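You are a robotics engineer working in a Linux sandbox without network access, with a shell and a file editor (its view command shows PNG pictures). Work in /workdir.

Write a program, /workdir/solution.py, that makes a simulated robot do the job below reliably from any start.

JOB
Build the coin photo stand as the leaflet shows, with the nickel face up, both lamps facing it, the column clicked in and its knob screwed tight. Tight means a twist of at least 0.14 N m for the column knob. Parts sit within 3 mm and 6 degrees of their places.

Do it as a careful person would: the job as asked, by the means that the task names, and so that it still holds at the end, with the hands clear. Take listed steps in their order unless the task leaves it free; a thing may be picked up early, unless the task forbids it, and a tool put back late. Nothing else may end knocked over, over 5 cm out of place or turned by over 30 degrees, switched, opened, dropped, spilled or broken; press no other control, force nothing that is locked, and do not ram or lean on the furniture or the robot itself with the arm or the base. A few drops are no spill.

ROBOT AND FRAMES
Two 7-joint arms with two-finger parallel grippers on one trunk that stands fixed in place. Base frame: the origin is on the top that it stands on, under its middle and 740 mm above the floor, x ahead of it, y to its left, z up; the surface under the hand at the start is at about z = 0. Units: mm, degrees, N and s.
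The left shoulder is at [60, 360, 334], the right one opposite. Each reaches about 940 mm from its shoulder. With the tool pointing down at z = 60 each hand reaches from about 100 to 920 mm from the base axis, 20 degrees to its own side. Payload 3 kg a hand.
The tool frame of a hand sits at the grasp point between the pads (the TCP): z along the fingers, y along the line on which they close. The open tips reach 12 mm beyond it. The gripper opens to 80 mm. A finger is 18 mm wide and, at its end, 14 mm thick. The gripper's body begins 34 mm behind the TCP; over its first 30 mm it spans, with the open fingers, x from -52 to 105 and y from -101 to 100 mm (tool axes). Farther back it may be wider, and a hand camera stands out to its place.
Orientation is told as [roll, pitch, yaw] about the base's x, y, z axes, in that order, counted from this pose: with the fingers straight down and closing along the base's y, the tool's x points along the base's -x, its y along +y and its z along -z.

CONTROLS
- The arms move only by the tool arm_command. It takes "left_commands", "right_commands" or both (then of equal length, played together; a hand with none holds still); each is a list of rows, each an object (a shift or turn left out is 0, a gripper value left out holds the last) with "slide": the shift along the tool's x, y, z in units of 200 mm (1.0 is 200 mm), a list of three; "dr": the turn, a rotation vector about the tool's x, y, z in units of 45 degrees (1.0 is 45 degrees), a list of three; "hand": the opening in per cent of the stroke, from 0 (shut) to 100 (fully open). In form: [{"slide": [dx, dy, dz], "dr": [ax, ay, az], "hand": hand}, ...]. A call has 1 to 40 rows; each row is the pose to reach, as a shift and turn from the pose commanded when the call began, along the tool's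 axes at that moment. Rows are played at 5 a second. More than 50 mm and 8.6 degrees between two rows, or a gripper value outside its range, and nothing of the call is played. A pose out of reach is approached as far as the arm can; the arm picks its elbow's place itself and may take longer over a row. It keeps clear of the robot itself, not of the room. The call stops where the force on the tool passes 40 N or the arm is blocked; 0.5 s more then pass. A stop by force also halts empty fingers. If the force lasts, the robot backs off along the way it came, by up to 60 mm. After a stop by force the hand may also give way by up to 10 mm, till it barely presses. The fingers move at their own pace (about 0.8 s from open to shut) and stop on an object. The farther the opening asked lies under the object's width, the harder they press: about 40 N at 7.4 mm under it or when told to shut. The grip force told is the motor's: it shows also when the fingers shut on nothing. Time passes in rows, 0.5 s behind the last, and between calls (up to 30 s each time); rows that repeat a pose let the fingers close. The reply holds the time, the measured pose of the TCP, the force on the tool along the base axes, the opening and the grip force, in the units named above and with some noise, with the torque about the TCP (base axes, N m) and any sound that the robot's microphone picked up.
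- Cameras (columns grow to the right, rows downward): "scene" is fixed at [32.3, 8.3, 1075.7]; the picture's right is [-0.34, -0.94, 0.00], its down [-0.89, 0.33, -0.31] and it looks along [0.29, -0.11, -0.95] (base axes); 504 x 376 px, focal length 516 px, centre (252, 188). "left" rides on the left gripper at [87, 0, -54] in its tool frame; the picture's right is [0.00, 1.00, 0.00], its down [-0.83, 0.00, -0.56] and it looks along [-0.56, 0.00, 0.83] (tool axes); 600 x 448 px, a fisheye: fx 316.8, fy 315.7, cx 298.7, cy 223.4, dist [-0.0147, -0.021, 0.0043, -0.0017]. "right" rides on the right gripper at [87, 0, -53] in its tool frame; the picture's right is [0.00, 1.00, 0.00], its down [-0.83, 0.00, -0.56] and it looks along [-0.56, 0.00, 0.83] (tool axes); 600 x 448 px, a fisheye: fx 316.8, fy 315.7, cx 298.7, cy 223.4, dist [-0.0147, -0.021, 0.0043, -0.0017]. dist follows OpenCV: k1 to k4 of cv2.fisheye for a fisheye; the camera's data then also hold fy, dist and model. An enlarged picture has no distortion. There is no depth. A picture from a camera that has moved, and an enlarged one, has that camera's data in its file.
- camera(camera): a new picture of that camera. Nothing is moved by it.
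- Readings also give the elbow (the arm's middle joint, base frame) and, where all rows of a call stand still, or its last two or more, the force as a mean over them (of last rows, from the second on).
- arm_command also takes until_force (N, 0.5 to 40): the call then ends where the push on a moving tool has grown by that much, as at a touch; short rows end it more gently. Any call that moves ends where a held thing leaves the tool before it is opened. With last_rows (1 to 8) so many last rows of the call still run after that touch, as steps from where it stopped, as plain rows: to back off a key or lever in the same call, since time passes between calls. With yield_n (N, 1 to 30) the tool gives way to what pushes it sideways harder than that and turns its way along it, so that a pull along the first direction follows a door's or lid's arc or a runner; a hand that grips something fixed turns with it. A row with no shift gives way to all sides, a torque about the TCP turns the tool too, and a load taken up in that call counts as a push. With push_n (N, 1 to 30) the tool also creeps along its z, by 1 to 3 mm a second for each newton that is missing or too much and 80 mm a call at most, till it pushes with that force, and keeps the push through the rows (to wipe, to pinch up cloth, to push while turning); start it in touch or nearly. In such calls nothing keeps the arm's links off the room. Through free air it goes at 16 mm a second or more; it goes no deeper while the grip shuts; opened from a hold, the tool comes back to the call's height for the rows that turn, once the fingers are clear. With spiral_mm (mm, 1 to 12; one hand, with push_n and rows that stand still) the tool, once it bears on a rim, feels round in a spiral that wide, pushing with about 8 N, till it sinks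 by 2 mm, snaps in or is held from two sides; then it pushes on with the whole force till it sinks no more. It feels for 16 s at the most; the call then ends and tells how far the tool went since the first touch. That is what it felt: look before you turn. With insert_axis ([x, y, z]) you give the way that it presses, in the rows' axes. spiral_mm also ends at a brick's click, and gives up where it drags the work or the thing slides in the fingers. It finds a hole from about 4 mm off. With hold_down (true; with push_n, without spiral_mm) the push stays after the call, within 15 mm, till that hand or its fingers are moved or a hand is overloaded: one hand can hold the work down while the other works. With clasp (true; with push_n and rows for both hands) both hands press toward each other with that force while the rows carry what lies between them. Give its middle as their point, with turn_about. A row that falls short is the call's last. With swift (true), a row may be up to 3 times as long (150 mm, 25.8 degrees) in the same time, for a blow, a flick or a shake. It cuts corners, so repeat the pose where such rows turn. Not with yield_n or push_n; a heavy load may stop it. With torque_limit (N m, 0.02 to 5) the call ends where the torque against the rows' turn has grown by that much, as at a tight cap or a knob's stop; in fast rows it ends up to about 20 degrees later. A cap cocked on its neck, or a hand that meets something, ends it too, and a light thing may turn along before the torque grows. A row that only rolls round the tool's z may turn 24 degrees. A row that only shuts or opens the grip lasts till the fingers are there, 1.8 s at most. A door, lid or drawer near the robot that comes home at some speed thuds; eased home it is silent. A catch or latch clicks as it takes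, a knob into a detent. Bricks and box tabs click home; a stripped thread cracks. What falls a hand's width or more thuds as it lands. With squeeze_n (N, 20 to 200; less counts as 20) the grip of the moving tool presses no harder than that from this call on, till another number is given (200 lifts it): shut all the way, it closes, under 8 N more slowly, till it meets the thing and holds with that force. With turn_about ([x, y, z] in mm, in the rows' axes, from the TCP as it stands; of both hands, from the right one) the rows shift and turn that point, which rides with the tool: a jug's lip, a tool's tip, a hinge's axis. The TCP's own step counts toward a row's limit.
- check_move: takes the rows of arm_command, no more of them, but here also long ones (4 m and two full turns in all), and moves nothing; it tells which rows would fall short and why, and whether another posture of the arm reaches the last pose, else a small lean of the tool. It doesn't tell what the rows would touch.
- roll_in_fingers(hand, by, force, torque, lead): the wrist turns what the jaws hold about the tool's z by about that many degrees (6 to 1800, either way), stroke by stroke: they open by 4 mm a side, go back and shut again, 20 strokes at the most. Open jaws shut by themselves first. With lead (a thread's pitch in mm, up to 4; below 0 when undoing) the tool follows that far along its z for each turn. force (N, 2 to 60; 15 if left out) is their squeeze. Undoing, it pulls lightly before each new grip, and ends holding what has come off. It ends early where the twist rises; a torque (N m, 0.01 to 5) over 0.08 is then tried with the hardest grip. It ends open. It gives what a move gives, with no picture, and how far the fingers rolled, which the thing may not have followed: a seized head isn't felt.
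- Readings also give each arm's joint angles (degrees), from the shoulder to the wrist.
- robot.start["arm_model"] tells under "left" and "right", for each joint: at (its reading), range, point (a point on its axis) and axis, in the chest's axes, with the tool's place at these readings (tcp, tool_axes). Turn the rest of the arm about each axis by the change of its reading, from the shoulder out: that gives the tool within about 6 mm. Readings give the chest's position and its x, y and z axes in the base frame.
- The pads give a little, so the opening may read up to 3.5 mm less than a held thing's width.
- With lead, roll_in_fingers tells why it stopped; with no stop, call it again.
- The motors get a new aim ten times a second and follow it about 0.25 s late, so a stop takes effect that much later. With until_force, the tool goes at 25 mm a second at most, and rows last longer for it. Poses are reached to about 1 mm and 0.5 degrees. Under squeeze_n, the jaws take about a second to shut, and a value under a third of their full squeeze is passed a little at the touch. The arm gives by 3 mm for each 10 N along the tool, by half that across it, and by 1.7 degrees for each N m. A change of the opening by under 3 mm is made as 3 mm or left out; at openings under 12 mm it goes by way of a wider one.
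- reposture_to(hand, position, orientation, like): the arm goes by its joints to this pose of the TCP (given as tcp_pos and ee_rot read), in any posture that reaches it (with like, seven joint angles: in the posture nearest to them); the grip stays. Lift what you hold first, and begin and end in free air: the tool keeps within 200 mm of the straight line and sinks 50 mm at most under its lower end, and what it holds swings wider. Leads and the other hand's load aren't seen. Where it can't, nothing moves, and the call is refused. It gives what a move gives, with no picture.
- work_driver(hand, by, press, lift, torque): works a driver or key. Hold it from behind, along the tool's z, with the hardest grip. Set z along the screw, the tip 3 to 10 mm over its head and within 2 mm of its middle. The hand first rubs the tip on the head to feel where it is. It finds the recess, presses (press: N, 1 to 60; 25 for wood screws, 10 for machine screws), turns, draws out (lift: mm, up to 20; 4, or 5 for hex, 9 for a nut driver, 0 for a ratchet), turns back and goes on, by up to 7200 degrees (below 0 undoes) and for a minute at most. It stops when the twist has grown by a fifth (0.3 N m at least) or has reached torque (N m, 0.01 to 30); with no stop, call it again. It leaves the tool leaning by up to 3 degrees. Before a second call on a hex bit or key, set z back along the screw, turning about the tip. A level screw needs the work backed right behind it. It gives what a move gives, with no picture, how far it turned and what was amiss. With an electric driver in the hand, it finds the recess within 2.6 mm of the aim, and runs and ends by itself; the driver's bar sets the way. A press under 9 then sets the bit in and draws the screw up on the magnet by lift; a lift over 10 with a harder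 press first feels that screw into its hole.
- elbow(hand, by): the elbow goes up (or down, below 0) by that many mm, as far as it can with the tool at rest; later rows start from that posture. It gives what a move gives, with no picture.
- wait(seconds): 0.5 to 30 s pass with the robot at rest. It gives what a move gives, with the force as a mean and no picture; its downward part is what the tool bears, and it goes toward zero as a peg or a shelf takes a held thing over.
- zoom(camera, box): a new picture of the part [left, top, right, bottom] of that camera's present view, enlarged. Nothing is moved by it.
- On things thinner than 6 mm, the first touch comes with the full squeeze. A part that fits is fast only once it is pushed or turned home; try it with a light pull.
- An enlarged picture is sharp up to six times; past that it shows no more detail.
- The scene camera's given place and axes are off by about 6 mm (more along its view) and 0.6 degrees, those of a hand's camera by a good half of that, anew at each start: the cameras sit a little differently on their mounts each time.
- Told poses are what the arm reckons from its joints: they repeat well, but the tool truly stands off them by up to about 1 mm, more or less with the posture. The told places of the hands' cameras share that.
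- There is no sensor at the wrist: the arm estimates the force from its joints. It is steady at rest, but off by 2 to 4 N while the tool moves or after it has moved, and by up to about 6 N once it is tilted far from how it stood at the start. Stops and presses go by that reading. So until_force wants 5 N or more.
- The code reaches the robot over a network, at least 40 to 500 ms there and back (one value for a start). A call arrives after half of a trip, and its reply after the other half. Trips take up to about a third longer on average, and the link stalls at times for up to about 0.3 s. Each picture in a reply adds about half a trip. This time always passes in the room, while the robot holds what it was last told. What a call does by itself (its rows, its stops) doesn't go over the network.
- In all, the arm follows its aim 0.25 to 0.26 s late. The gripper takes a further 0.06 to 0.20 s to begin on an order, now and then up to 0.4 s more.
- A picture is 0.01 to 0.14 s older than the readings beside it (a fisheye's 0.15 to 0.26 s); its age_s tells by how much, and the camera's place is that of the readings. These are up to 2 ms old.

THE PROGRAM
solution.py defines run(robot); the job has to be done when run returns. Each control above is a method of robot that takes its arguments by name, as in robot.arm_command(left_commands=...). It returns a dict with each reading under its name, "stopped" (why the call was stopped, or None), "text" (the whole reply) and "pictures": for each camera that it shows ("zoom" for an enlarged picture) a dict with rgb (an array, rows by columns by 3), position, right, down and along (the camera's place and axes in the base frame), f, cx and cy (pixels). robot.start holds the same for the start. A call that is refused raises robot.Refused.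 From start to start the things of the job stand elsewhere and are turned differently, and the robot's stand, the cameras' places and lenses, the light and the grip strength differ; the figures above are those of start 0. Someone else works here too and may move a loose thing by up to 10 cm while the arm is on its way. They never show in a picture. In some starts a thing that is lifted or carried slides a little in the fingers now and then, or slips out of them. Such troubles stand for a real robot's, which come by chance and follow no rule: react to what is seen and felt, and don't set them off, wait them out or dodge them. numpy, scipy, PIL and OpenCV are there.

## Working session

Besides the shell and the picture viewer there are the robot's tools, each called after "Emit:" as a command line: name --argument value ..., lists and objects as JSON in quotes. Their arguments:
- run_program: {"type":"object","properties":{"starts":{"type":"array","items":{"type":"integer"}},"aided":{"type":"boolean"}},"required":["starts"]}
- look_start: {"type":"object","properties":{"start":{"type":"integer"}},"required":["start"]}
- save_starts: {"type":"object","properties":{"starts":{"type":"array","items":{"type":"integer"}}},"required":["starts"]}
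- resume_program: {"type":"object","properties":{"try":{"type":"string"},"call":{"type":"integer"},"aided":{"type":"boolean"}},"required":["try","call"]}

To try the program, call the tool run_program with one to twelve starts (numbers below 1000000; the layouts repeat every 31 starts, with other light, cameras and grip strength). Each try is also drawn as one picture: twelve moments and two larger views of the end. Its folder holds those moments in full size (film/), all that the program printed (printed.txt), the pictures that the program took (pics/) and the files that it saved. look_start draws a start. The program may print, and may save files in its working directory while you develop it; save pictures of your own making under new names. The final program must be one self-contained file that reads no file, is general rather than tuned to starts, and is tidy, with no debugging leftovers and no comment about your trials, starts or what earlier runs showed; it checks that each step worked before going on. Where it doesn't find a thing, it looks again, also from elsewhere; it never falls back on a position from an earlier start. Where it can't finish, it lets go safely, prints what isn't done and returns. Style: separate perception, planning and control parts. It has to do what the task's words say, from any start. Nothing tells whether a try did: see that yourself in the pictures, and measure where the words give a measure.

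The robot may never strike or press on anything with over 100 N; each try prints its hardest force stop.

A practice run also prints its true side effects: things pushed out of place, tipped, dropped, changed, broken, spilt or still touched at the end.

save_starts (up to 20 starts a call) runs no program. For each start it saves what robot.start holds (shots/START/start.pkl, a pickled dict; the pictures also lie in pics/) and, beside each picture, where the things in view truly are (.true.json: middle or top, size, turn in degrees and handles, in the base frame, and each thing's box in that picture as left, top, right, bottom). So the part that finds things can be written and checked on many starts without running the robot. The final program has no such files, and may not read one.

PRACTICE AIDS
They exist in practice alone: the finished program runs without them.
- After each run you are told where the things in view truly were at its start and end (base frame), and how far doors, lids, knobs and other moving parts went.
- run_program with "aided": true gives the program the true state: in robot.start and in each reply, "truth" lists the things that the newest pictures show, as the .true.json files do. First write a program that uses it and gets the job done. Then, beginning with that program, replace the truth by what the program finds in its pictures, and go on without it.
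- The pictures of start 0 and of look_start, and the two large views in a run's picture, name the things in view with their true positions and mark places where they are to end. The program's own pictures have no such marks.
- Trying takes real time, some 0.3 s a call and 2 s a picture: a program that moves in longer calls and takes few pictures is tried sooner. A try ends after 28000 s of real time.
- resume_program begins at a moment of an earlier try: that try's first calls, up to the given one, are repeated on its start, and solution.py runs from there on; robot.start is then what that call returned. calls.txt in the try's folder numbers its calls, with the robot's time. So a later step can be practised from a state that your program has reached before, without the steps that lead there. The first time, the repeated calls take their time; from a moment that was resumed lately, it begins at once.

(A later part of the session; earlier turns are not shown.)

```bash
cd /workdir; sed -n 330,620p src/g_plan.py; cat src/b_shapes.py
```

```text
    grid = np.array([(x, y, 0.0) for x in range(170, 620, 20) for y in range(-520, 340, 20)])
    boards = [thing for thing in world.things if thing.kind in (STAGE_BOARD, CAMERA_BOARD)]
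    for board in boards:
        inset = np.abs(transform(inverse(board.pose), grid)[:, :2]) - board.shape.high[:2]
        grid[inset.max(1) < -25, 2] = BOARD_TOP
    others = [body for body in world.obstacles("left", part) if body.shape.high[2] > 0]
    low, high = (np.min([body.distance(grid + z * Z) for body in others], 0) for z in (4, 60))
    on_board = grid[:, 2] > 0
    holders = [Body(Shape(board.shape.solids[1:]), board.pose) for board in boards]
    low[on_board] = np.min([body.distance(grid[on_board] + 4 * Z)
                            for body in (*holders, *world.blockers(part, *boards))], 0)
    worth = (np.minimum(low, 70) + np.minimum(high, 110) - length(grid - world.the(BASE).centre) / 8
             - np.maximum(0, 280 - grid[:, 0]))
    spots = []
    for index in np.argsort(-worth):
        if low[index] > 42 and all(length(grid[index] - spot) > 55 for spot in spots):
            spots.append(grid[index])
    return spots


def level_rests(part, hold, rest):
    """The poses of a way of resting at which the fingers of a hold close level and point downward."""
    slants = {tuple(np.round((twin @ hold.tool)[2, :3], 1)): twin for twin in same_poses(part.at(rest))}
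    return [twin for slant, twin in slants.items() if abs(slant[1]) < 0.15 and slant[2] < 0]


def place_at_spot(world, part, hold, side, rests, spot):
    """The best grasp for letting a part go at a spot, in any heading, and the part's pose there."""
    goals = [resting(part.kind, turn(Z, heading) @ rest, spot, spot[2])
             for heading in range(0, 360, 30) for rest in rests]
    return best_place(world, part, goals, hold, side, 60)


def plan_putting_away(world, part, side, hold):
    """A transfer that sets down a part which is in the hand already; upright if that can be.

    Where the fingers reach under the part, it is let go from a little higher.
    """
    rests, spots = part.kind.rests + part.kind.rare_rests, free_spots(world, part)
    for height, rest, spot in itertools.product((0, 7, 14), rests, spots):
        place, goal = place_at_spot(world, part, hold, side, level_rests(part, hold, rest), spot + height * Z)
        if place and place.cost < np.inf:
            return Transfer(None, place, hold, goal, None, place.cost)
    return None


def plan_setting_down(world, part, sides, holds, rest, is_useful, first_will_do=False):
    """The best transfer that sets a part down in a given way of resting, at a useful place."""
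    best, limit, spots = None, np.inf, free_spots(world, part)[:14]
    for hold in holds:
        rests = level_rests(part, hold, rest)
        for pick in picks(world, part, hold, sides) if rests and hold.cost + 4 < limit else ():
            for rank, spot in enumerate(spots):
                so_far = hold.cost + pick.cost + rank / 3
                if so_far + 2 >= limit:
                    break
                place, goal = place_at_spot(world, part, hold, pick.side, rests, spot)
                if place and so_far + place.cost < limit:
                    now, part.pose = part.pose, settled(part.at(goal))
                    if is_useful():
                        limit = so_far + place.cost
                        best = Transfer(pick, place, hold, goal, None, limit)
                    part.pose = now
                    if best and first_will_do:
                        return best
    return best


def second_hold(part, first):
    """A hold from the top that leaves room for a hand which has the part already, or None."""
    hand = [Body(shape, first.tool) for shape in (fingers(first.width), fingers(first.width + 13), PALM, WRIST)]
    found = [hold._replace(tool=twin @ hold.tool) for hold in usual_holds(part.kind) for twin in part.kind.twins
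             if hold.tool[2, 2] < -0.7 and hold.tool[2, 0] > -0.3]
    costs = [hold.cost + crowding([hold.tool @ shift(z=-back) for back in (0, 20, 50)], hold.width + 13, hand)
             for hold in found]
    return found[np.argmin(costs)] if min(costs) < 12 else None


def plan_meeting(world, part, side, holds):
    """The best grasps at which two hands can meet over the table in their holds of a part, or None."""
    across = align(holds[0].tool[:3, 2] - holds[1].tool[:3, 2], -SIDES[side] * Y)
    best, limit = None, np.inf
    for height, spin in itertools.product((260, 340, 420), range(10, 360, 30)):
        grasps = []
        for name, hold in zip((side, opposite(side)), holds):
            tool, obstacles = shift(430, 0, height) @ turn(Y, spin) @ across @ hold.tool, world.obstacles(name, part)
            away = tool @ shift(z=-HANDS_APART)
            posture, effort = best_posture(name, tool, [away], obstacles)
            cost = height / 100 + effort + 5 * crowding([tool, away], 80, obstacles)
            grasps.append(Grasp(name, tool, posture, hold.width + 13, cost))
        if grasps[0].cost + grasps[1].cost < limit:
            best, limit = grasps, grasps[0].cost + grasps[1].cost
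    return best


def plan_handover(world, part, sides):
    """A way to right a part with both hands, or None."""
    for hold in sorted(holds_with_room(world, part), key=lambda hold: hold.cost - 8 * hold.tool[2, 2]):
        new_hold = hold.tool[2, 2] > 0.4 and second_hold(part, hold)
        for pick in picks(world, part, hold, sides) if new_hold else ():
            meeting = plan_meeting(world, part, pick.side, (hold, new_hold))
            if meeting:
                return Handover(pick, hold, *meeting, new_hold)
    return None


def uprightness(part):
    return abs(part.pose[2, 2]) if part.kind.reversible else part.pose[2, 2]


def is_overturned(part):
    """Whether one hand can't right a part: it is upside down, or a low one that stands on its rim."""
    return uprightness(part) < (0.6 if part.kind.mark else -0.3)


def plan_usual(world, part, sides):
    """A part goes straight to its seat if a good grasp allows it; else it is first stood up or turned."""
    def fitting(arms=EITHER, limit=20):
        return plan_fitting(world, part, arms, limit)

    def standing(arms=EITHER):
        return plan_setting_down(world, part, arms, holds, UPRIGHT, fitting)

    kind, holds = part.kind, usual_holds(part.kind)
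    lying = min((kind.rests + kind.rare_rests)[1:], key=lambda rest: abs(rest[2, 2]) - rest[2, :2] @ part.pose[2, :2])
    if is_overturned(part):
        return plan_handover(world, part, sides)
    return (fitting(sides) or standing(sides)
            or uprightness(part) < 0.6 and plan_setting_down(world, part, sides, holds, lying, standing, True)
            or fitting(sides, np.inf))


def plan_moving(world, part, sides):
    """A transfer that takes a part, in any hold, from a tight place to a free one."""
    def is_useful():
        return plan_usual(world, part, EITHER)

    holds = holds_with_room(world, part)[:60]
    return (plan_setting_down(world, part, sides, holds, settled(part), is_useful, True)
            or plan_setting_down(world, part, sides, holds, part.pose, is_useful, True))


def plan_transfer(world, part, sides):
    return plan_usual(world, part, sides) or plan_moving(world, part, sides)


def in_the_way(world, part):
    """A loose part that has to be moved before another can be grasped, or None."""
    for other in sorted(world.loose_parts(), key=lambda other: other.distance(part.centre)):
        if other is not part and other.distance(part.centre) < 130:
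            world.forget(other)
            helps = plan_transfer(world, part, EITHER)
            world.add(other)
            if helps:
                return other
    return None


def plan_look(world, side, start, thing, earlier=()):
    """Tool poses and postures from which a hand's camera sees a thing well, the best first."""
    obstacles, blockers = world.obstacles(side), world.blockers(thing)
    points = thing.shape.lines[1][thin_out(len(thing.shape.lines[1]), 80)]
    points = transform(thing.pose, points[points[:, 2] > 2])
    options = []
    for heading, slant, distance in itertools.product(range(0, 360, 30), (12, 36), (140, 200, 290)):
        tool = turn(Z, heading) @ DOWN @ turn(Y, 24 - slant)
        sight = tool[:3, :3] @ turn(Y, -24)[:3, 2]
        eye = thing.centre - (distance + thing.shape.radius) * sight
        tool[:3, 3] = eye - tool[:3, :3] @ CAMERA_MOUNT[:3, 3]
        hidden = np.any([body.hides(points, eye) for body in blockers], 0).mean()
        alike = sum(max(0, 1 - angle_between(sight, view.pose[:3, 2]) / 50) for view in earlier)
        edge_on = 1 - abs(sight @ thing.pose[:3, 1]) if thing.kind is LAMP else 0
        options.append((8 * hidden + 5 * alike + 5 * edge_on + distance / 70 - slant / 30, tool))
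    found = []
    for cost, tool in sorted(options, key=lambda option: option[0]):
        if len(found) < 6 and spare_room(tool[None], 80, None, obstacles).min() > 16:
            posture, effort = best_posture(side, tool, [], obstacles, start)
            found += [] if posture is None else [(cost + effort, tool, posture)]
    return [option[1:] for option in sorted(found, key=lambda option: option[0])]


def spare_room(tools, opening, load, obstacles):
    """For each obstacle and tool pose, the room round the hand and its load, a body in the tool frame."""
    points, rooms = hand_points(round(opening))
    if load is not None:
        carried = np.concatenate([solid.rims() for solid in load.shape.solids] + [load.shape.skin[0][::3]])
        points = np.concatenate([points, transform(load.pose, carried)])
        rooms = np.concatenate([rooms, np.zeros(len(carried))])
    placed = points @ tools[:, :3, :3].transpose(0, 2, 1) + tools[:, None, :3, 3]
    return gaps(placed, rooms, obstacles)


class Router:
    """Finds a way for an arm from one posture to another, as straight moves of its joints."""

    def __init__(self, side, start, goal, opening, load, obstacles, refused=()):
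        self.side, self.ends, self.refused = side, np.array([start, goal]), refused
        self.opening, self.load, self.obstacles = opening, load, obstacles
        room = self.room(self.ends)
        self.room_at_ends = np.minimum(room, np.where(room < 0, NEAR, room).min(0))

    def room(self, postures):
        """For each obstacle and posture, the room round the hand and the arm."""
        tools, balls = forward(self.side, postures)
        return np.minimum(spare_room(tools, self.opening, self.load, self.obstacles),
                          gaps(balls, BALL_RADII, self.obstacles) + 8)

    def is_free(self, route):
        """Whether a route keeps its distance; near an end that is tight it may keep less."""
        for first, last in zip(route, route[1:]):
            steps = np.linspace(first, last, int(np.abs(last - first).max() / 2.5) + 2)
            from_ends = np.abs(steps[:, None] - self.ends).max(2)
            needed = np.minimum(20, (self.room_at_ends[:, None] + 0.4 * from_ends).min(2) - 2)
            if (any(np.abs(steps - posture).max(1).min() < 5 for posture in self.refused)
                    or any(np.any(self.room(steps[some]) < needed[:, some]) for some in (np.s_[::5], np.s_[:]))):
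                return False
        return True

    def exits(self, posture):
        """The free ways from a posture upward and, near the arm's own foot, outward; the shortest first."""
        tool = forward(self.side, posture)[0][0]
        outward = (tool[:3, 3] - shoulder(self.side)) * (1, 1, 0)
        ways = [Z, Z + 1.2 * unit(outward)][:1 + (length(outward) < 280)]
        higher = (posture_near(self.side, pose(height * way) @ tool, posture)
                  for height in (60, 130, 210) for way in ways)
        return [[posture], *([posture, end] for end in higher if end is not None and self.is_free([posture, end]))]

    def plan(self):
        if self.room_at_ends[:, 1].min() < -3:
            return None
        if self.is_free(self.ends):
            return list(self.ends)
        ups, downs = (self.exits(end) for end in self.ends)
        middle = self.ends.mean(0)
        for between in ([], [np.r_[middle[0], READY[1:6], middle[6]]], [np.r_[READY[:6], middle[6]]]):
            for up, down in sorted(itertools.product(range(len(ups)), range(len(downs))), key=sum):
                if self.is_free([ups[up][-1], *between, downs[down][-1]]):
                    return ups[up] + between + downs[down][::-1]
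        route = self.grow(ups, downs)
        return route and self.shorten(route)

    def grow(self, ups, downs):
        """Grows branches from both ends in random directions till two of them can be joined."""
        chance, middle = np.random.default_rng(0), self.ends.mean(0)
        for attempt in range(400):
            mine, theirs = (ups, downs) if attempt % 2 else (downs, ups)
            aim = np.clip(middle + chance.normal(0, 15 + attempt / 8, 7), JOINT_LOW + 10, JOINT_HIGH - 10)
            branch = min(mine, key=lambda branch: length(branch[-1] - aim))
            aim = branch[-1] + (aim - branch[-1]) * min(1, 50 / length(aim - branch[-1]))
            tool = forward(self.side, aim)[0][0]
            if tool[2, 2] < -0.3 and tool[2, 3] < 650 and self.is_free([branch[-1], aim]):
                mine.append([*branch, aim])
                other = min(theirs, key=lambda branch: length(branch[-1] - aim))
                if self.is_free([aim, other[-1]]):
                    return mine[-1] + other[::-1] if mine is ups else other + mine[-1][::-1]
        return None

    def shorten(self, route):
        short = route[:1]
        while len(route) > 1:
            skip = next(index for index in range(len(route) - 1, 0, -1)
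                        if index == 1 or self.is_free([route[0], route[index]]))
            route = route[skip:]
            short.append(route[0])
        return short


def waypoints(side, route):
    """A route's postures and enough between them to keep each move short."""
    for first, last in zip(route, route[1:]):
        ends = forward(side, np.array([first, last]))[0][:, :3, 3]
        count = int(max(np.abs(last - first)[:6].max() / 50, abs(last - first)[6] / 100, length(ends[1] - ends[0]) / 300))
        yield from np.linspace(first, last, count + 2)[1:]


def tool_path(side, first, last):
    """The tool's poses, each a short step apart, on the straight move of the joints between two postures."""
    tools = forward(side, np.linspace(first, last, 200))[0]
    path = [tools[0]]
    for tool in tools:
        twist = pose_to_twist(inverse(path[-1]) @ tool)
        if length(twist[:3]) > 20 or length(twist[3:]) > 5:
            path.append(tool)
    return [*path[1:], tools[-1]]


# ======================================================================================
# The things of the job
# ======================================================================================

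WOOD, FELT, BLACK, GREY, WHITE, RED, PLUM, BLUE = range(8)
DOWN = turn(Y, 180)


class Grip(NamedTuple):
    """A way to hold a part: from above, at a point of it, closing across a width."""
    point: tuple
    width: float
    heading: float = 0.0
    tilts: tuple = (0, 15, -15, 30, -30)
    cost: float = 0.0


@dataclass(eq=False)
class Kind:
    """A kind of thing: its shape, how it can rest and, for a part, how it is fitted."""
    name: str
    shape: Shape
    symmetry: int = 1           # in how many headings it is the same
    rests: tuple = (np.eye(4),)
    rare_rests: tuple = ()      # those that it takes only after a fall
    reversible: bool = False    # whether it is the same upside down
    grips: tuple = ()
    mark: tuple = ()            # the radius of a circle that one face shows, and which: 1 upper, -1 lower
    seats: tuple = ()           # its places in the frame of the stand's base
    entry: int = 0              # the way from the first touch down to the seat
    thread: float = 0.0         # the part of that way which it has to be screwed
    drop: float = 0.0           # how far over a seat that bears no push it is let go
    push: float = 20.0          # the most force that it is pushed home with
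    squeeze: float = 40.0
    bulk: Shape | None = None   # what to keep clear of, where that is more than the shape

    @property
    def round(self):
        return self.symmetry > 4

    @cached_property
    def paint(self):
        """Points on the faces that don't mirror, with how well each colour suits them."""
        suits = np.zeros((len(self.shape.solids), BLUE + 1))
        for row, solid in zip(suits, self.shape.solids):
            row[list(solid.colours)] = 0.6
            row[list(solid.colours[:1])] = 1
        points, owners = self.shape.skin
        painted = suits[owners].any(1)
        for index, solid in enumerate(self.shape.solids):
            painted &= (owners >= index) | (solid.distance(points) > 0.5)
        return (points[painted], suits[owners[painted]]) if painted.any() else None

    @cached_property
    def twins(self):
        """The turns about its axis after which it is the same."""
        return [turn(Z, 360 * step / self.symmetry) for step in range(self.symmetry)]


class Thing(Body):
    """A thing of the job at its place."""

    def __init__(self, kind, place):
        super().__init__(kind.shape, place)
        self.kind, self.seat = kind, None
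        self.views = []         # those that show it at this place

    @property
    def bulk(self):
        return Body(self.kind.bulk or self.shape, self.pose)

    def at(self, place):
        return Thing(self.kind, place)


ROUND = 24
UPRIGHT, ON_SIDE, ON_HEAD = np.eye(4), turn(X, 90), turn(X, 180)
STEEP = (0, *(side * tilt for tilt in (15, 30, 45, 60, 75, 90) for side in (1, -1)))

BASE = Kind("base", Shape(
    [Prism(100, 85, 0, 24, bevel=0.8, colours=(GREY, BLACK)),
     Prism(22, 22, 24, 40, 0, 55, 0.8, (GREY, BLACK))],
    [Prism(10.3, 10.3, 6, 40, 0, 55, 1.2), Prism(24.5, None, 18, 24, 0, -22, 1.0),
     Prism(4.3, 10.3, 10, 24, 66, -22, 1.0), Prism(4.3, 10.3, 10, 24, -66, -22, 1.0)], step=4))

STAGE = Kind(
    "coin stage",
    Shape([Prism(24, None, 0, 20, bevel=1.0, colours=(BLACK, GREY)),
           Prism(15.4, None, 16, 16.1, colours=(PLUM,))],
          [Prism(15.5, None, 16, 20, bevel=1.2)]),
    ROUND, (UPRIGHT,), (ON_SIDE, ON_HEAD), grips=(Grip((0, 0, 20), 48, tilts=STEEP),),
    mark=(15.5, 1), seats=(shift(0, -22, 18),), entry=6)

CAPSULE = Kind(
    "nickel capsule",
    Shape([Prism(15, None, 0, 10, bevel=0.3, colours=(WHITE, WOOD))],
          [Prism(10.5, None, 9.6, 10)], step=2),
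    ROUND, (UPRIGHT,), (ON_SIDE, ON_HEAD), grips=(Grip((0, 0, 16.6), 30, tilts=STEEP),),
    mark=(10.5, 1), seats=(shift(0, -22, 34),), entry=4, squeeze=25)

TUBE = Kind(
    "diffuser tube",
    Shape([Prism(28, None, 0, 40, colours=(WHITE, WOOD, GREY))], [Prism(24.8, None, 0, 40, bevel=1)]),
    ROUND, (UPRIGHT,), (ON_SIDE,), True, (Grip((0, 0, 30), 56, tilts=STEEP),),
    seats=(shift(0, -22, 24),), entry=14, squeeze=20)

LAMP = Kind(
    "lamp",
    Shape([Prism(18, 8, 14, 72, bevel=1.0, colours=(BLACK,)), Prism(10, 4, 0, 14),
           Prism(15.5, 0.2, 26, 68, 0, 8.2, colours=(WHITE, WOOD))]),
    1, (UPRIGHT, ON_SIDE, turn(X, -90), turn(Y, 90), turn(Y, -90)), (ON_HEAD,),
    grips=tuple(Grip((0, 0, 57), width, heading, STEEP)
                for width, heading in ((16, 0), (16, 180), (36, 90), (36, 270))),
    seats=(shift(66, -22, 10) @ turn(Z, 90), shift(-66, -22, 10) @ turn(Z, -90)), entry=14, push=30,
    squeeze=60)

COLUMN = Kind(
    "column", Shape([Prism(10, 10, 0, 130, bevel=0.6), Prism(2.9, None, 130, 143)]),
    4, (UPRIGHT,), (ON_SIDE,), grips=(Grip((0, 0, 116), 20, tilts=STEEP),),
    seats=(shift(0, 55, 6),), entry=34, push=30, squeeze=70)

SPACER = Kind(
    "spacer",
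    Shape([Prism(16, 16, 0, 75, colours=(BLUE, BLACK))], [Prism(10.5, 10.5, 0, 75, bevel=1.2)]),
    4, (UPRIGHT, ON_SIDE), (), True, (Grip((0, 0, 77), 32), Grip((0, 0, 61), 32, tilts=STEEP)),
    seats=(shift(0, 55, 40),), entry=96)

ARM = Kind(
    "camera arm",
    Shape([Prism(22, 60, 0, 20, colours=(RED, PLUM))],
          [Prism(10.5, 10.5, 0, 20, 0, 40, 1.0), Prism(16.8, None, 0, 20, 0, -37, 1.0)]),
    1, (UPRIGHT,), (turn(Y, 90),), True,
    tuple(Grip((0, y, 15), 44, heading, cost=cost)
          for y, cost in ((22, 0), (38, 1), (4, 1)) for heading in (90, 270)),
    seats=(shift(0, 15, 115),), entry=21)

KNOB = Kind(
    "knob",
    Shape([Prism(16.9, None, 0, 15.5, colours=(BLACK,)), Prism(16, None, 15.5, 18, colours=(BLACK,))],
          step=2),
    ROUND, (UPRIGHT,), (ON_SIDE, ON_HEAD), grips=(Grip((0, 0, 15), 34, tilts=STEEP),),
    mark=(3.3, -1), seats=(shift(0, 55, 135),), entry=14, thread=7)

CAMERA = Kind(
    "macro camera",
    Shape([Prism(16, None, 0, 45, bevel=0.6, colours=(BLACK,)),
           Prism(20, None, 45, 53, colours=(BLACK,)), Prism(20.1, None, 53, 67),
           Prism(20, None, 67, 78, colours=(BLACK,)), Prism(17, None, 78, 81, colours=(BLACK, GREY))]),
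    ROUND, (UPRIGHT, turn(X, 85)), (ON_HEAD,), grips=(Grip((0, 0, 64), 40, tilts=STEEP),),
    seats=(shift(0, -22, 89),), entry=46, drop=0.8)

STEPS = (STAGE, CAPSULE, TUBE, LAMP, LAMP, COLUMN, SPACER, ARM, KNOB, CAMERA)
FASTENED = (COLUMN, KNOB)       # these have to be clicked in or screwed down

BOARD_TOP = 8.0
COLUMN_HOLDER = shift(-65, 70, BOARD_TOP)


def board(name, a, b, holders, holes=()):
    """A parts board: felt with a wooden rim, and holders on it."""
    return Kind(name, Shape([Prism(a - 4, b - 4, 0, BOARD_TOP, colours=(FELT,)), *holders], holes, 5),
                bulk=Shape([Prism(a, b, 0, BOARD_TOP), *holders]))


STAGE_BOARD = board("stage parts board", 105, 110,
                    [Prism(16.5, 10.5, BOARD_TOP, 22.5, -50, y, colours=(WOOD,)) for y in (5, 70)])
CAMERA_BOARD = board("camera parts board", 110, 120, [Prism(17, 17, BOARD_TOP, 28, -65, 70, colours=(WOOD,))],
                     [Prism(10.8, 10.8, BOARD_TOP, 28, -65, 70)])
LEAFLET = Kind("leaflet", Shape([Prism(210, 0.5, 0, 297, colours=(WHITE, GREY))], step=8),
               rests=(turn(X, -27),), bulk=Shape([Prism(214, 88, 0, 301, 0, 84)]))
SURROUNDINGS = Kind("surroundings", Shape([Prism(100, None, 0, 20)], step=20))
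NEAREST_WALL = -585.0

ROBOT_FEET = Body(Shape([Prism(50, 45, 0, 1100), *(prism for y in (360, -360) for prism in (
    Prism(80, 98, 0, 150, -20, y), Prism(96, None, 0, 150, 60, y), Prism(80, None, 0, 400, 60, y)))]), np.eye(4))
PAD = np.array([(x, 0, z) for x in spread(-9, 9, 1) for z in spread(-8, 12, 1)])
PALM = Shape([Prism(20, 12.6, -60, -34, 0, y) for y in spread(-101, 101, 25)])
WRIST = Shape([Prism(30, 101, -100, -60), Prism(18, 18, -84, -43, 94), Prism(30, 18, -130, -64, 56),
               Prism(14, 20, -88, -45, -38), Prism(46, None, -160, -100), Prism(30, 92, -145, -100)])


def fingers(opening):
    return Shape([prism for side in (1, -1) for prism in (
        Prism(9, 7, -8, 12, 0, side * (opening / 2 + 7)),
        Prism(11, 14.5, -34, -8, 0, side * (opening / 2 + 14.5)))])
```

```bash
cd /workdir; ls runs/032_start41 runs/031_start41 runs/030_start41; cat dev/tail.py; cat dev/resume.py; cat dev/ev.sh dev/sb.sh; grep -n "heard" runs/032_start41/log.txt | cut -c1-400; tail -20 runs/032_start41/calls.txt | cut -c1-300
```

```text
runs/030_start41:
calls.txt
film
film.png
printed.txt
solution.py

runs/031_start41:
calls.txt
film
film.png
printed.txt
solution.py

runs/032_start41:
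calls.txt
film
film.png
log.txt
pics
pics.pkl
printed.txt
solution.py
world.pkl


# ---------------- development hooks ----------------
import time as _time, pickle as _pickle, traceback as _tb, os as _os, re as _re
np.set_printoptions(suppress=True, precision=2, linewidth=220)
_log = open("log.txt", "w")
def note(*words):
    print("   #", *[round(float(w), 2) if isinstance(w, (float, np.floating)) else w for w in words], file=_log, flush=True)
class _Spy:
    def __init__(s, robot): s.r = robot; s.start = robot.start; s.Refused = robot.Refused; s.n = 0; s.pics = []; s.last = robot.start
    def __getattr__(s, name):
        def call(**k):
            s.n += 1
            try: r = getattr(s.r, name)(**k)
            except s.r.Refused as e:
                print(s.n, name, "REFUSED", e, {a: np.round(b).tolist() for a, b in k.items() if a in ("position", "orientation", "like", "box")}, file=_log, flush=True); raise
            if name in ("camera", "zoom"):
                p = list(r["pictures"].values())[0]; h = k["camera"]
                q = {**p, "rgb": cv2.imencode(".png", p["rgb"])[1]}
                s.pics.append((s.n, h, name, q, {x: s.last[h + "_" + x] for x in ("tcp_pos", "ee_rot", "gripper_width")},
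                               [(t.kind.name, t.pose.copy(), t.seat is not None) for t in _B[0].world.things], _B[0].arms[h].mount_error.copy(), r.get("truth")))
                if name == "camera": print(s.n, "camera", file=_log)
                return r
            if name == "check_move":
                print(s.n, "   # check", r["text"][:300], file=_log); return r
            s.last = r
            h = k.get("hand") or ("left" if "left_commands" in k else "right" if "right_commands" in k else None)
            if h:
                o = {a: (len(b) if a.endswith("commands") else np.round(b, 2).tolist()) for a, b in k.items() if a not in ("hand", "position", "orientation", "like", "insert_axis")}
                o = " ".join("%s=%s" % (a[-8:], b) for a, b in o.items())
                extra = " ".join(l for l in r["text"].split("\n") if not _re.match(r"(left.joints|right.joints|left_|right_|time|chest|head pan|It is shown|truth|stopped in row.*changed by as much)", l))[:600]
                dq = "dq%.0f" % np.abs(np.array(k["like"]) - r[h + "_joint angles"]).max() if "like" in k else ""
                print(s.n, "t%.0f" % r["time"], name[:4], h[0], o, np.array(r[h + "_tcp_pos"]), np.round(r[h + "_ee_rot"]), *(["q", str(np.round(r[h + "_joint angles"]).astype(int).tolist()).replace(" ", "")] if "like" in k or "steer" in [f.name for f in _tb.extract_stack()] else []), "w", r[h + "_gripper_width"], "g", r[h + "_grip_force"], "F", np.array(r[h + "_force"]), "M", np.array(r[h + "_torque"]), dq, "STOP" if r["stopped"] else "", extra, file=_log, flush=True)
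            return r
        return call
_B = []
_init = Scout.__init__
def _spy_init(self, robot): _B.append(self); _init(self, robot)
Scout.__init__ = _spy_init
_run = run
def run(robot):
    spy = _Spy(robot); t = _time.time()
    try: _run(spy)
    except Exception: _tb.print_exc(file=_log); print("CRASH", _tb.format_exc()[-120:])
    note("real time", _time.time() - t, "cpu", _time.process_time())
    _pickle.dump(spy.pics, open("pics.pkl", "wb"))
    _pickle.dump(([(t.kind.name, t.pose, t.seat) for t in _B[0].world.things], _B[0].world.wall, _B[0].world.postures), open("world.pkl", "wb"))
# resume.py RUN CALL 'python body using self, w' [HELD side]: appends to solution.py the state of that moment
from vw import *
r,call,body=sys.argv[1],int(sys.argv[2]),sys.argv[3]
P=[e for e in load(r) if e[0]<=call+8]; e=P[-1]; wall=world_at_end(r).wall
err={h:[x for x in P if x[1]==h][-1][6].tolist() for h in SIDES}
code=f'''
def _setup(self):
    w=self.world; w.wall={float(wall)}; w.unexplored=[]; w.clicked=True
    K={{k.name:k for k in (*STEPS,BASE,LEAFLET,STAGE_BOARD,CAMERA_BOARD)}}
    for k,p,s in {[(k,np.round(p,6).tolist(),s) for k,p,s in e[5]]}:
        t=Thing(K[k],np.array(p)); t.pose[:3,:3]=Rotation.from_matrix(t.pose[:3,:3]).as_matrix(); w.things.append(t)
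        if s: t.seat=min(t.kind.seats,key=lambda x:np.abs(w.seat_pose(x)-t.pose)[:3,3].sum())
    for h,m in {err}.items(): self.arms[h].mount_error[:]=m
    self.arm=self.arms["{e[1]}"]
    {body}
Builder.explore=_setup
'''
os.system('cd /workdir && ./build.sh'); open('/workdir/solution.py','a').write(code)
#!/bin/bash
# ev.sh RUN [from] : the events of a run
W=${W:-230} /workdir/dev/lg.sh $1 | grep -E "#|push_n|roll|STOP|REFUSED|heard|Error|File|queeze" | uniq | sed -e 's/head pan, tilt: [^]]*]//' -e 's/ M \[[^]]*\]//' | awk -v p="${2:-==}" '$0~p{f=1} f'
#!/bin/bash
# sb.sh RUNPREFIX : setbacks, sounds, plans that are not straight to the seat
for d in /workdir/runs/$1*; do echo "--- $(basename $d)"; grep -E "SETBACK|REFUSED|heard|FAILED|turned over|real time|HANDOVER|# plan.*\]$|held thing|== .* [1-9][0-9]*$" $d/log.txt | sed -E -e 's/ M \[[^]]*\]//' -e 's/ +/ /g' -e 's/^([0-9]+ t[0-9]+ [a-z_]+ [lr]).*(heard.*)/\1 \2/' -e 's/^([0-9]+ t[0-9]+ [a-z_]+ [lr]).*(the held thing left).*/\1 \2/' -e 's/REFUSED.*/REFUSED/' | cut -c1-${W:-130}; done
583 996.5 s wait
584 1009.1 s roll_in_fingers
585 1011.0 s arm_command
586 1012.4 s arm_command
587 1015.5 s reposture_to
588 1018.6 s reposture_to
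589 1019.7 s reposture_to
590 1021.6 s arm_command
591 1023.5 s arm_command
592 1025.9 s arm_command
593 1028.2 s arm_command
594 1030.8 s arm_command
595 1032.0 s wait
596 1043.5 s roll_in_fingers
597 1045.6 s arm_command
598 1047.6 s reposture_to
599 1049.0 s reposture_to
600 1051.1 s reposture_to
601 1052.7 s reposture_to
602 1054.8 s reposture_to
```

```bash
cd /workdir; dev/sb.sh 029 | cut -c1-220
```

```text
--- 029_start35
 # plan [339.17 257.47 7.84] [ 0.64 0.77 -0. ] left 45.0 13.5 45.0 [569.9 119.83 0. ]
 # == lamp 1
 # SETBACK the lamp is not where it was
 # == lamp 2
 # plan [552.52 95.24 8.06] [-0.49 -0.87 -0. ] left 14.99 4.91 15.0 [518.58 137.58 8. ]
 # == lamp 1
 # plan [546.91 122.27 7.94] [ 0.88 -0.48 -0. ] left 0.01 12.86 0.0 [532. 88.82 8. ]
 # == lamp 2
 # plan [549.51 120.44 7.93] [0.5 0.86 0. ] left 45.0 13.35 45.0 [549.83 119.9 0. ]
 # == lamp 3
 # SETBACK the lamp is not where it was
 # == lamp 4
 # plan [529.37 101.68 8.21] [-0.79 -0.62 -0. ] left 29.99 6.38 30.0 [585.65 184.99 8. ]
 # == lamp 5
 # plan [550.04 180.79 7.97] [-0.99 -0.14 0. ] left 14.99 14.51 75.0 [549.9 119.83 0. ]
 # == lamp 6
510 t767 arm_ l heard: snap
 # plan [ 205.18 -335.08 15.25] [-0.24 -0.01 0.97] left 44.69 18.63 45.0 [550. 120. 20.]
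 # == camera arm 1
657 reposture_to REFUSED
 # real time 1340.59 cpu 146.77
--- 029_start38
 # plan [252.78 357.57 13.11] [ 0. -0. 1.] right 15.0 7.56 15.0 [ 570. -340. 0.]
 # == nickel capsule 1
 # plan [228.91 407.7 35.75] [-0. 0. 1.] left 45.0 14.07 45.0 [549.9 320.17 0. ]
 # == lamp 1
362 t529 arm_ r heard: snap
 # real time 1017.72 cpu 78.43
--- 029_start39
121 reposture_to REFUSED
312 t376 arm_ l heard: snap
 # real time 892.49 cpu 73.98
--- 029_start41
 # plan [505.53 138.3 8.39] [ 0.95 -0.32 0. ] left 14.99 16.08 75.0 [549.9 179.83 0. ]
 # == lamp 1
336 t477 arm_ r heard: snap
383 reposture_to REFUSED
 # plan [ 226.43 -522.79 16.98] [-0. 0. 1.] right 15.0 11.66 15.0 [ 450. -100. 0.]
457 reposture_to REFUSED
 # == knob 1
563 t966 arm_ r heard: pop
 # SETBACK the macro camera is not where it was
 # SETBACK the column doesn't click in
 # == review 1
613 t1038 arm_ l heard: snap stops so far: 5, the hardest at 77 N stopped in row 6 (left hand): the force on the tool passed its l
614 t1040 arm_ l heard: pop stops so far: 5, the hardest at 77 N
 # SETBACK the column doesn't click in
 # == review 2
 # SETBACK the column doesn't click in
 # == review 3
630 t1065 arm_ l heard: snap stops so far: 11, the hardest at 77 N stopped in row 8 (left hand): the force on the tool passed its 
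632 t1069 repo l heard: pop stops so far: 11, the hardest at 77 N
 # SETBACK the lamp is not where it was
 # == review 4
683 reposture_to REFUSED
 # plan [ 292.84 -307.86 17.51] [ 0.3 -0.95 0. ] right 15.0 17.61 75.0 [350.1 300.17 0. ]
 # == review 5
779 t1302 arm_ l heard: snap stops so far: 13, the hardest at 77 N stopped in row 3 (left hand): the force on the tool passed its 
780 t1304 arm_ l heard: pop stops so far: 13, the hardest at 77 N
 # SETBACK the column doesn't click in
 # == review 6
 # SETBACK the column doesn't click in
 # == review 7
 # SETBACK the column doesn't click in
 # == review 8
806 t1345 arm_ l heard: snap stops so far: 20, the hardest at 100 N stopped in row 5 (left hand): the force on the tool passed its
807 t1347 arm_ l heard: pop stops so far: 20, the hardest at 100 N
 # SETBACK the column doesn't click in
 # == review 9
 # SETBACK the column doesn't click in
 # == review 10
824 t1374 arm_ l heard: snap stops so far: 26, the hardest at 100 N stopped in row 4 (left hand): the force on the tool passed its
825 t1376 arm_ l heard: pop stops so far: 26, the hardest at 100 N
 # SETBACK the column doesn't click in
 # == review 11
 # SETBACK the column doesn't click in
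 # FAILED Traceback (most recent call last):
 # real time 2058.26 cpu 136.73
--- 029_start42
187 reposture_to REFUSED
 # SETBACK the lamp is not where it was
 # == lamp 1
 # SETBACK the lamp is not where it was
 # == lamp 2
 # SETBACK the lamp is not where it was
 # SETBACK a part can't be found
 # == lamp 3
 # plan [261.11 -85.14 41.94] [ 0.33 -0.94 0. ] left 44.99 11.84 45.0 [549.9 240.17 0. ]
 # == lamp 4
 # == column 1
653 t1071 arm_ l heard: snap
 # plan [ 234.4 -418.16 16.85] [ 0. -0. 1.] left 15.0 9.21 15.0 [550. 240. 0.]
 # == knob 1
 # real time 1672.8 cpu 170.44
--- 029_start43
 # SETBACK the arm finds no way there
 # == nickel capsule 1
187 t267 arm_ r the held thing left
 # SETBACK the diffuser tube is not where it was
 # == diffuser tube 1
339 t444 arm_ r heard: snap
 # plan [ 280.27 -455.04 15.91] [ 0.49 0.87 -0. ] right 15.0 20.89 75.0 [550. 240. 0.]
369 reposture_to REFUSED
374 reposture_to REFUSED
 # == spacer 1
 # plan [ 253.24 -351.93 17.06] [-0. 0. 1.] left 15.0 11.49 15.0 [550. 240. 0.]
 # == knob 1
 # real time 1066.25 cpu 100.55
```

View /workdir/runs/032_start41/film.png

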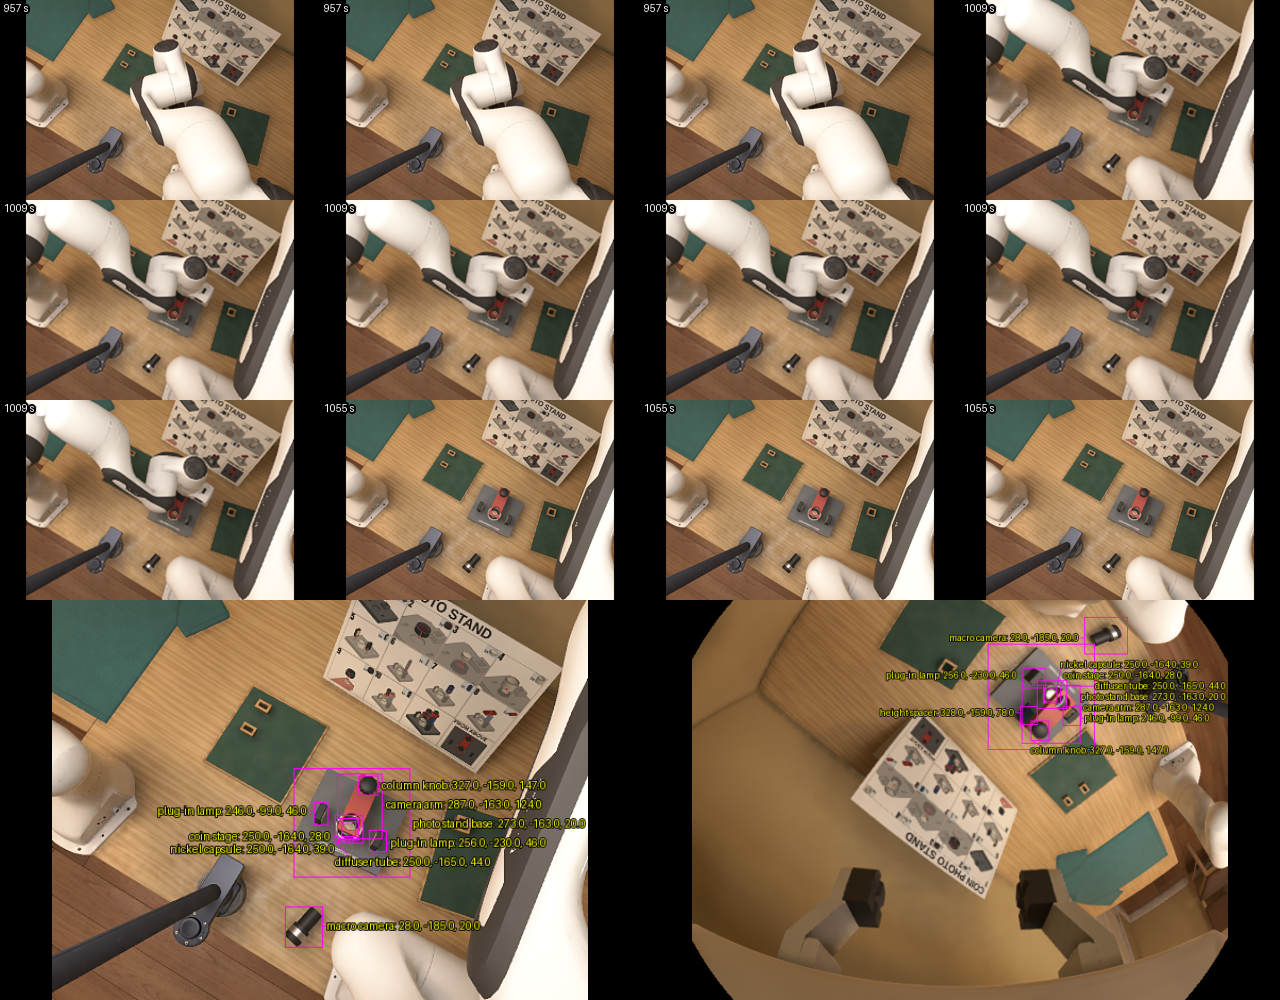

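```bash
cd /workdir; sed -n '/^55[0-9] /,/^571 /p' runs/029_start41/log.txt | head -50 | cut -c1-230; cat runs/032_start41/printed.txt | tail
```

```text
550 t950 repo r  [ 252.3 -162.5  231.8] [-0. 30. 49.] q [32,-21,14,154,3,77,-6] w 39.6 g 28.6 F [-0.9  1.   0.4] M [-0.01 -0.24  0.2 ] dq1  
552 camera
   # held 0.71 [ 1.93 -1.59  0.61 -0.25  0.16 -0.15]
   # base 0.58 [ 1.   -0.67 -0.17  0.03  0.04  0.22]
   # guide 0.73 [-0.35  0.8  -0.09  0.13  0.09 -0.67]
555 t954 arm_ r commands=4 [ 253.  -160.2  212.4] [-0. 30. 49.] w 39.6 g 28.9 F [ 1.7  0.  -1. ] M [-0.02  0.1  -0.04]   
557 camera
   # held 0.69 [-0.19 -0.1   0.16  0.02  2.52 -0.01]
   # base 0.61 [ 0.05  0.28  0.04  0.   -0.    0.01]
   # guide 0.66 [ 0.02  0.64 -0.13  0.27  0.24 -1.63]
560 t958 arm_ r commands=1 [ 252.8 -160.4  209.2] [-0. 28. 50.] w 39.6 g 29.3 F [-1.  -0.2 -0.4] M [ 0.06 -0.16  0.09]   
   # miss [ 0.35  0.18 -0.  ]
561 t960 arm_ r commands=9 il_force=9 [ 252.4 -160.4  199.9] [-0. 28. 49.] w 39.6 g 28.2 F [ 0.6  0.5 -1.8] M [-0.09 -0.02  0.1 ]  STOP 
   # down [-0.68  0.54 42.21  0.13  0.06 -0.09]
563 t966 arm_ r commands=21 push_n=14.0 [ 252.4 -159.9  153.9] [-0. 27. 49.] w 39.6 g 28.3 F [-5.9  1.6 11.8] M [-0.16 -0.18  0.12]   heard: pop
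565 camera
   # held 0.68 [ 0.33 -0.31  0.2   0.34 -0.11  0.18]
   # gap [-0.47 -0.25 -3.92 -0.43 -0.14 -0.1 ]
568 t971 arm_ r commands=1 [ 252.2 -160.   155. ] [-0. 27. 49.] w 52.5 g 0.1 F [1.1 1.8 0. ] M [-0.13  0.02  0.09]   
569 t972 arm_ r commands=6 [ 252.7 -160.2  180.4] [-0. 27. 49.] w 52.5 g 0.0 F [ 0.3  1.6 -2.5] M [-0.29 -0.11  0.09]   
570 t973 arm_ r commands=1 [ 252.6 -160.5  210.6] [-0. 27. 49.] w 52.5 g 0.1 F [-1.1  1.9 -2.1] M [-0.43 -0.14  0.12]   
572 camera
   # seated 0.69 [ 0.42 -1.49 -4.32 -2.91 -2.52  0.  ]
574 t978 repo r  [ 274.3 -148.9  250.8] [ 19.   2. 130.] q [39,-26,6,155,2,70,-87] w 52.5 g 0.0 F [ 0.   1.  -2.2] M [-0.16 -0.07 -0.03] dq0  
575 t981 repo r  [ 291.6 -141.1  292.5] [   0.  -12. -150.] q [46,-31,-3,153,1,70,-168] w 52.5 g 0.1 F [-1.   1.5 -1.8] M [-0.17 -0.03 -0.05] dq1  
577 camera
   # seated 0.41 [ 1.32 -2.1  -4.69 -5.03 -2.21  0.01]
579 t986 repo r  [ 248.7 -158.   344.4] [   3.   -9. -106.] q [85,-53,-28,155,-26,85,-180] w 52.5 g 0.0 F [ 2.8  0.7 -0.4] M [-0.03  0.22 -0.1 ] dq1  
580 t988 repo r  [ 227.9 -124.   292.5] [ -0. -12. -60.] q [125,-73,-53,156,-52,99,-194] w 52.5 g 0.1 F [ 0.9 -0.4  0.8] M [-0.01  0.09 -0.13] dq3  
582 camera
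   # seated 0.48 [-0.09 -1.42 -3.62 -2.98 -2.37 -0.  ]
   # SETBACK the macro camera is not where it was
   # == review 0
584 t992 repo r  [ 256.3 -155.4  244.3] [  -0.  -12. -120.] q [86,-43,-40,162,-28,70,-169] w 52.5 g 0.1 F [0.2 1.8 0.8] M [-0.3  -0.02  0.07] dq1  
586 camera
588 t996 repo r  [ 270.  -178.7  287.3] [  -1.  -10. -165.] q [52,-44,-14,162,-5,70,-150] w 52.5 g 0.1 F [-1.6  1.5 -0.5] M [-0.27 -0.16 -0.07] dq0  
589 t998 repo r  [ 290.9 -189.   292.4] [  0. -12. 150.] q [20,-44,10,162,18,69,-131] w 52.5 g 0.0 F [-0.9  0.6 -0.5] M [ 0.03  0.03 -0.03] dq2  
591 camera
   # seated 0.54 [-1.83  0.73 -3.74  2.16 -1.07  0.  ]
593 t1001 repo r  [ 290.7 -189.2  421.9] [  0. -12. 150.] q [20,-47,6,145,14,89,-127] w 52.5 g 0.0 F [ 1.6  1.8 -2.5] M [-0.2   0.16  0.05] dq2  
594 t1004 repo r  [ 366.8 -360.9  642.4] [ 0.  0. 45.] q [0,-35,0,105,0,110,-45] w 52.5 g 0.1 F [ 1.3  1.9 -0.7] M [-0.23  0.15 -0.05] dq0  
595 t1006 arm_ l commands=1 [366.9 360.  642.1] [  0.   0. -45.] w 0.0 g 22.3 F [-1.9 -2.4 -0.3] M [ 0.26 -0.11  0.01]   
596 t1008 repo l  [408.2 382.1 594.1] [ -3. -10.  -3.] q [7,-39,-8,118,-2,91,-2] w 0.0 g 22.7 F [-4.7 -2.7  1. ] M [ 0.19 -0.38  0.19] dq1  
597 t1009 repo l  [503.6 224.2 522.9] [  3. -27.   8.] q [2,-32,16,129,-7,59,28] w 0.0 g 23.1 F [-1.3 -1.5  0.1] M [ 0.29 -0.06  0.1 ] dq0  
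598 t1012 repo l  [487.9  11.4 370.7] [ -4. -13.   6.] q [24,-7,16,124,-6,51,50] w 0.0 g 23.0 F [-1.4 -2.5  0.9] M [ 0.44 -0.19  0.06] dq1  
599 t1013 repo l  [ 327.4 -159.3  179.5] [0. 0. 4.] q [48,18,15,119,-7,43,72] w 0.0 g 22.3 F [-1.3 -0.6 -0.3] M [ 0.25 -0.03  0.08] dq0  
600 t1016 arm_ l commands=10 il_force=9 [ 328.5 -158.8  169.4] [-0.  0.  4.] w 0.0 g 23.4 F [-2.6 -2.5  2.7] M [ 0.38 -0.25  0.04]  STOP 
602 t1019 arm_ l commands=8 push_n=30 [ 329.5 -160.5  169. ] [-0. -0.  5.] w 0.0 g 0.0 F [-0.1 -3.3  6.2] M [ 0.45 -0.11  0.14]  STOP stops so far: 1, the hardest at 40 N stopped in row 5 (left hand): the force on the tool passed 
603 t1020 arm_ l commands=8 push_n=30 [ 330.  -162.5  169.2] [-0. -0.  5.] w 0.0 g 0.4 F [-2.6 -1.7  7. ] M [0.39 0.08 0.15]  STOP stops so far: 2, the hardest at 43 N stopped in row 5 (left hand): the force on the tool passed its
604 t1023 arm_ l commands=11 il_force=36.0 [ 331.9 -164.7  169. ] [-0. -0.  5.] w 0.0 g 0.0 F [ 1.3 -2.2  6.3] M [ 0.32 -0.19  0.04]  STOP stops so far: 3, the hardest at 46 N stopped in row 10 (left hand): the force on the tool p
Stopped: a step failed too often. Not done: the last check.
```

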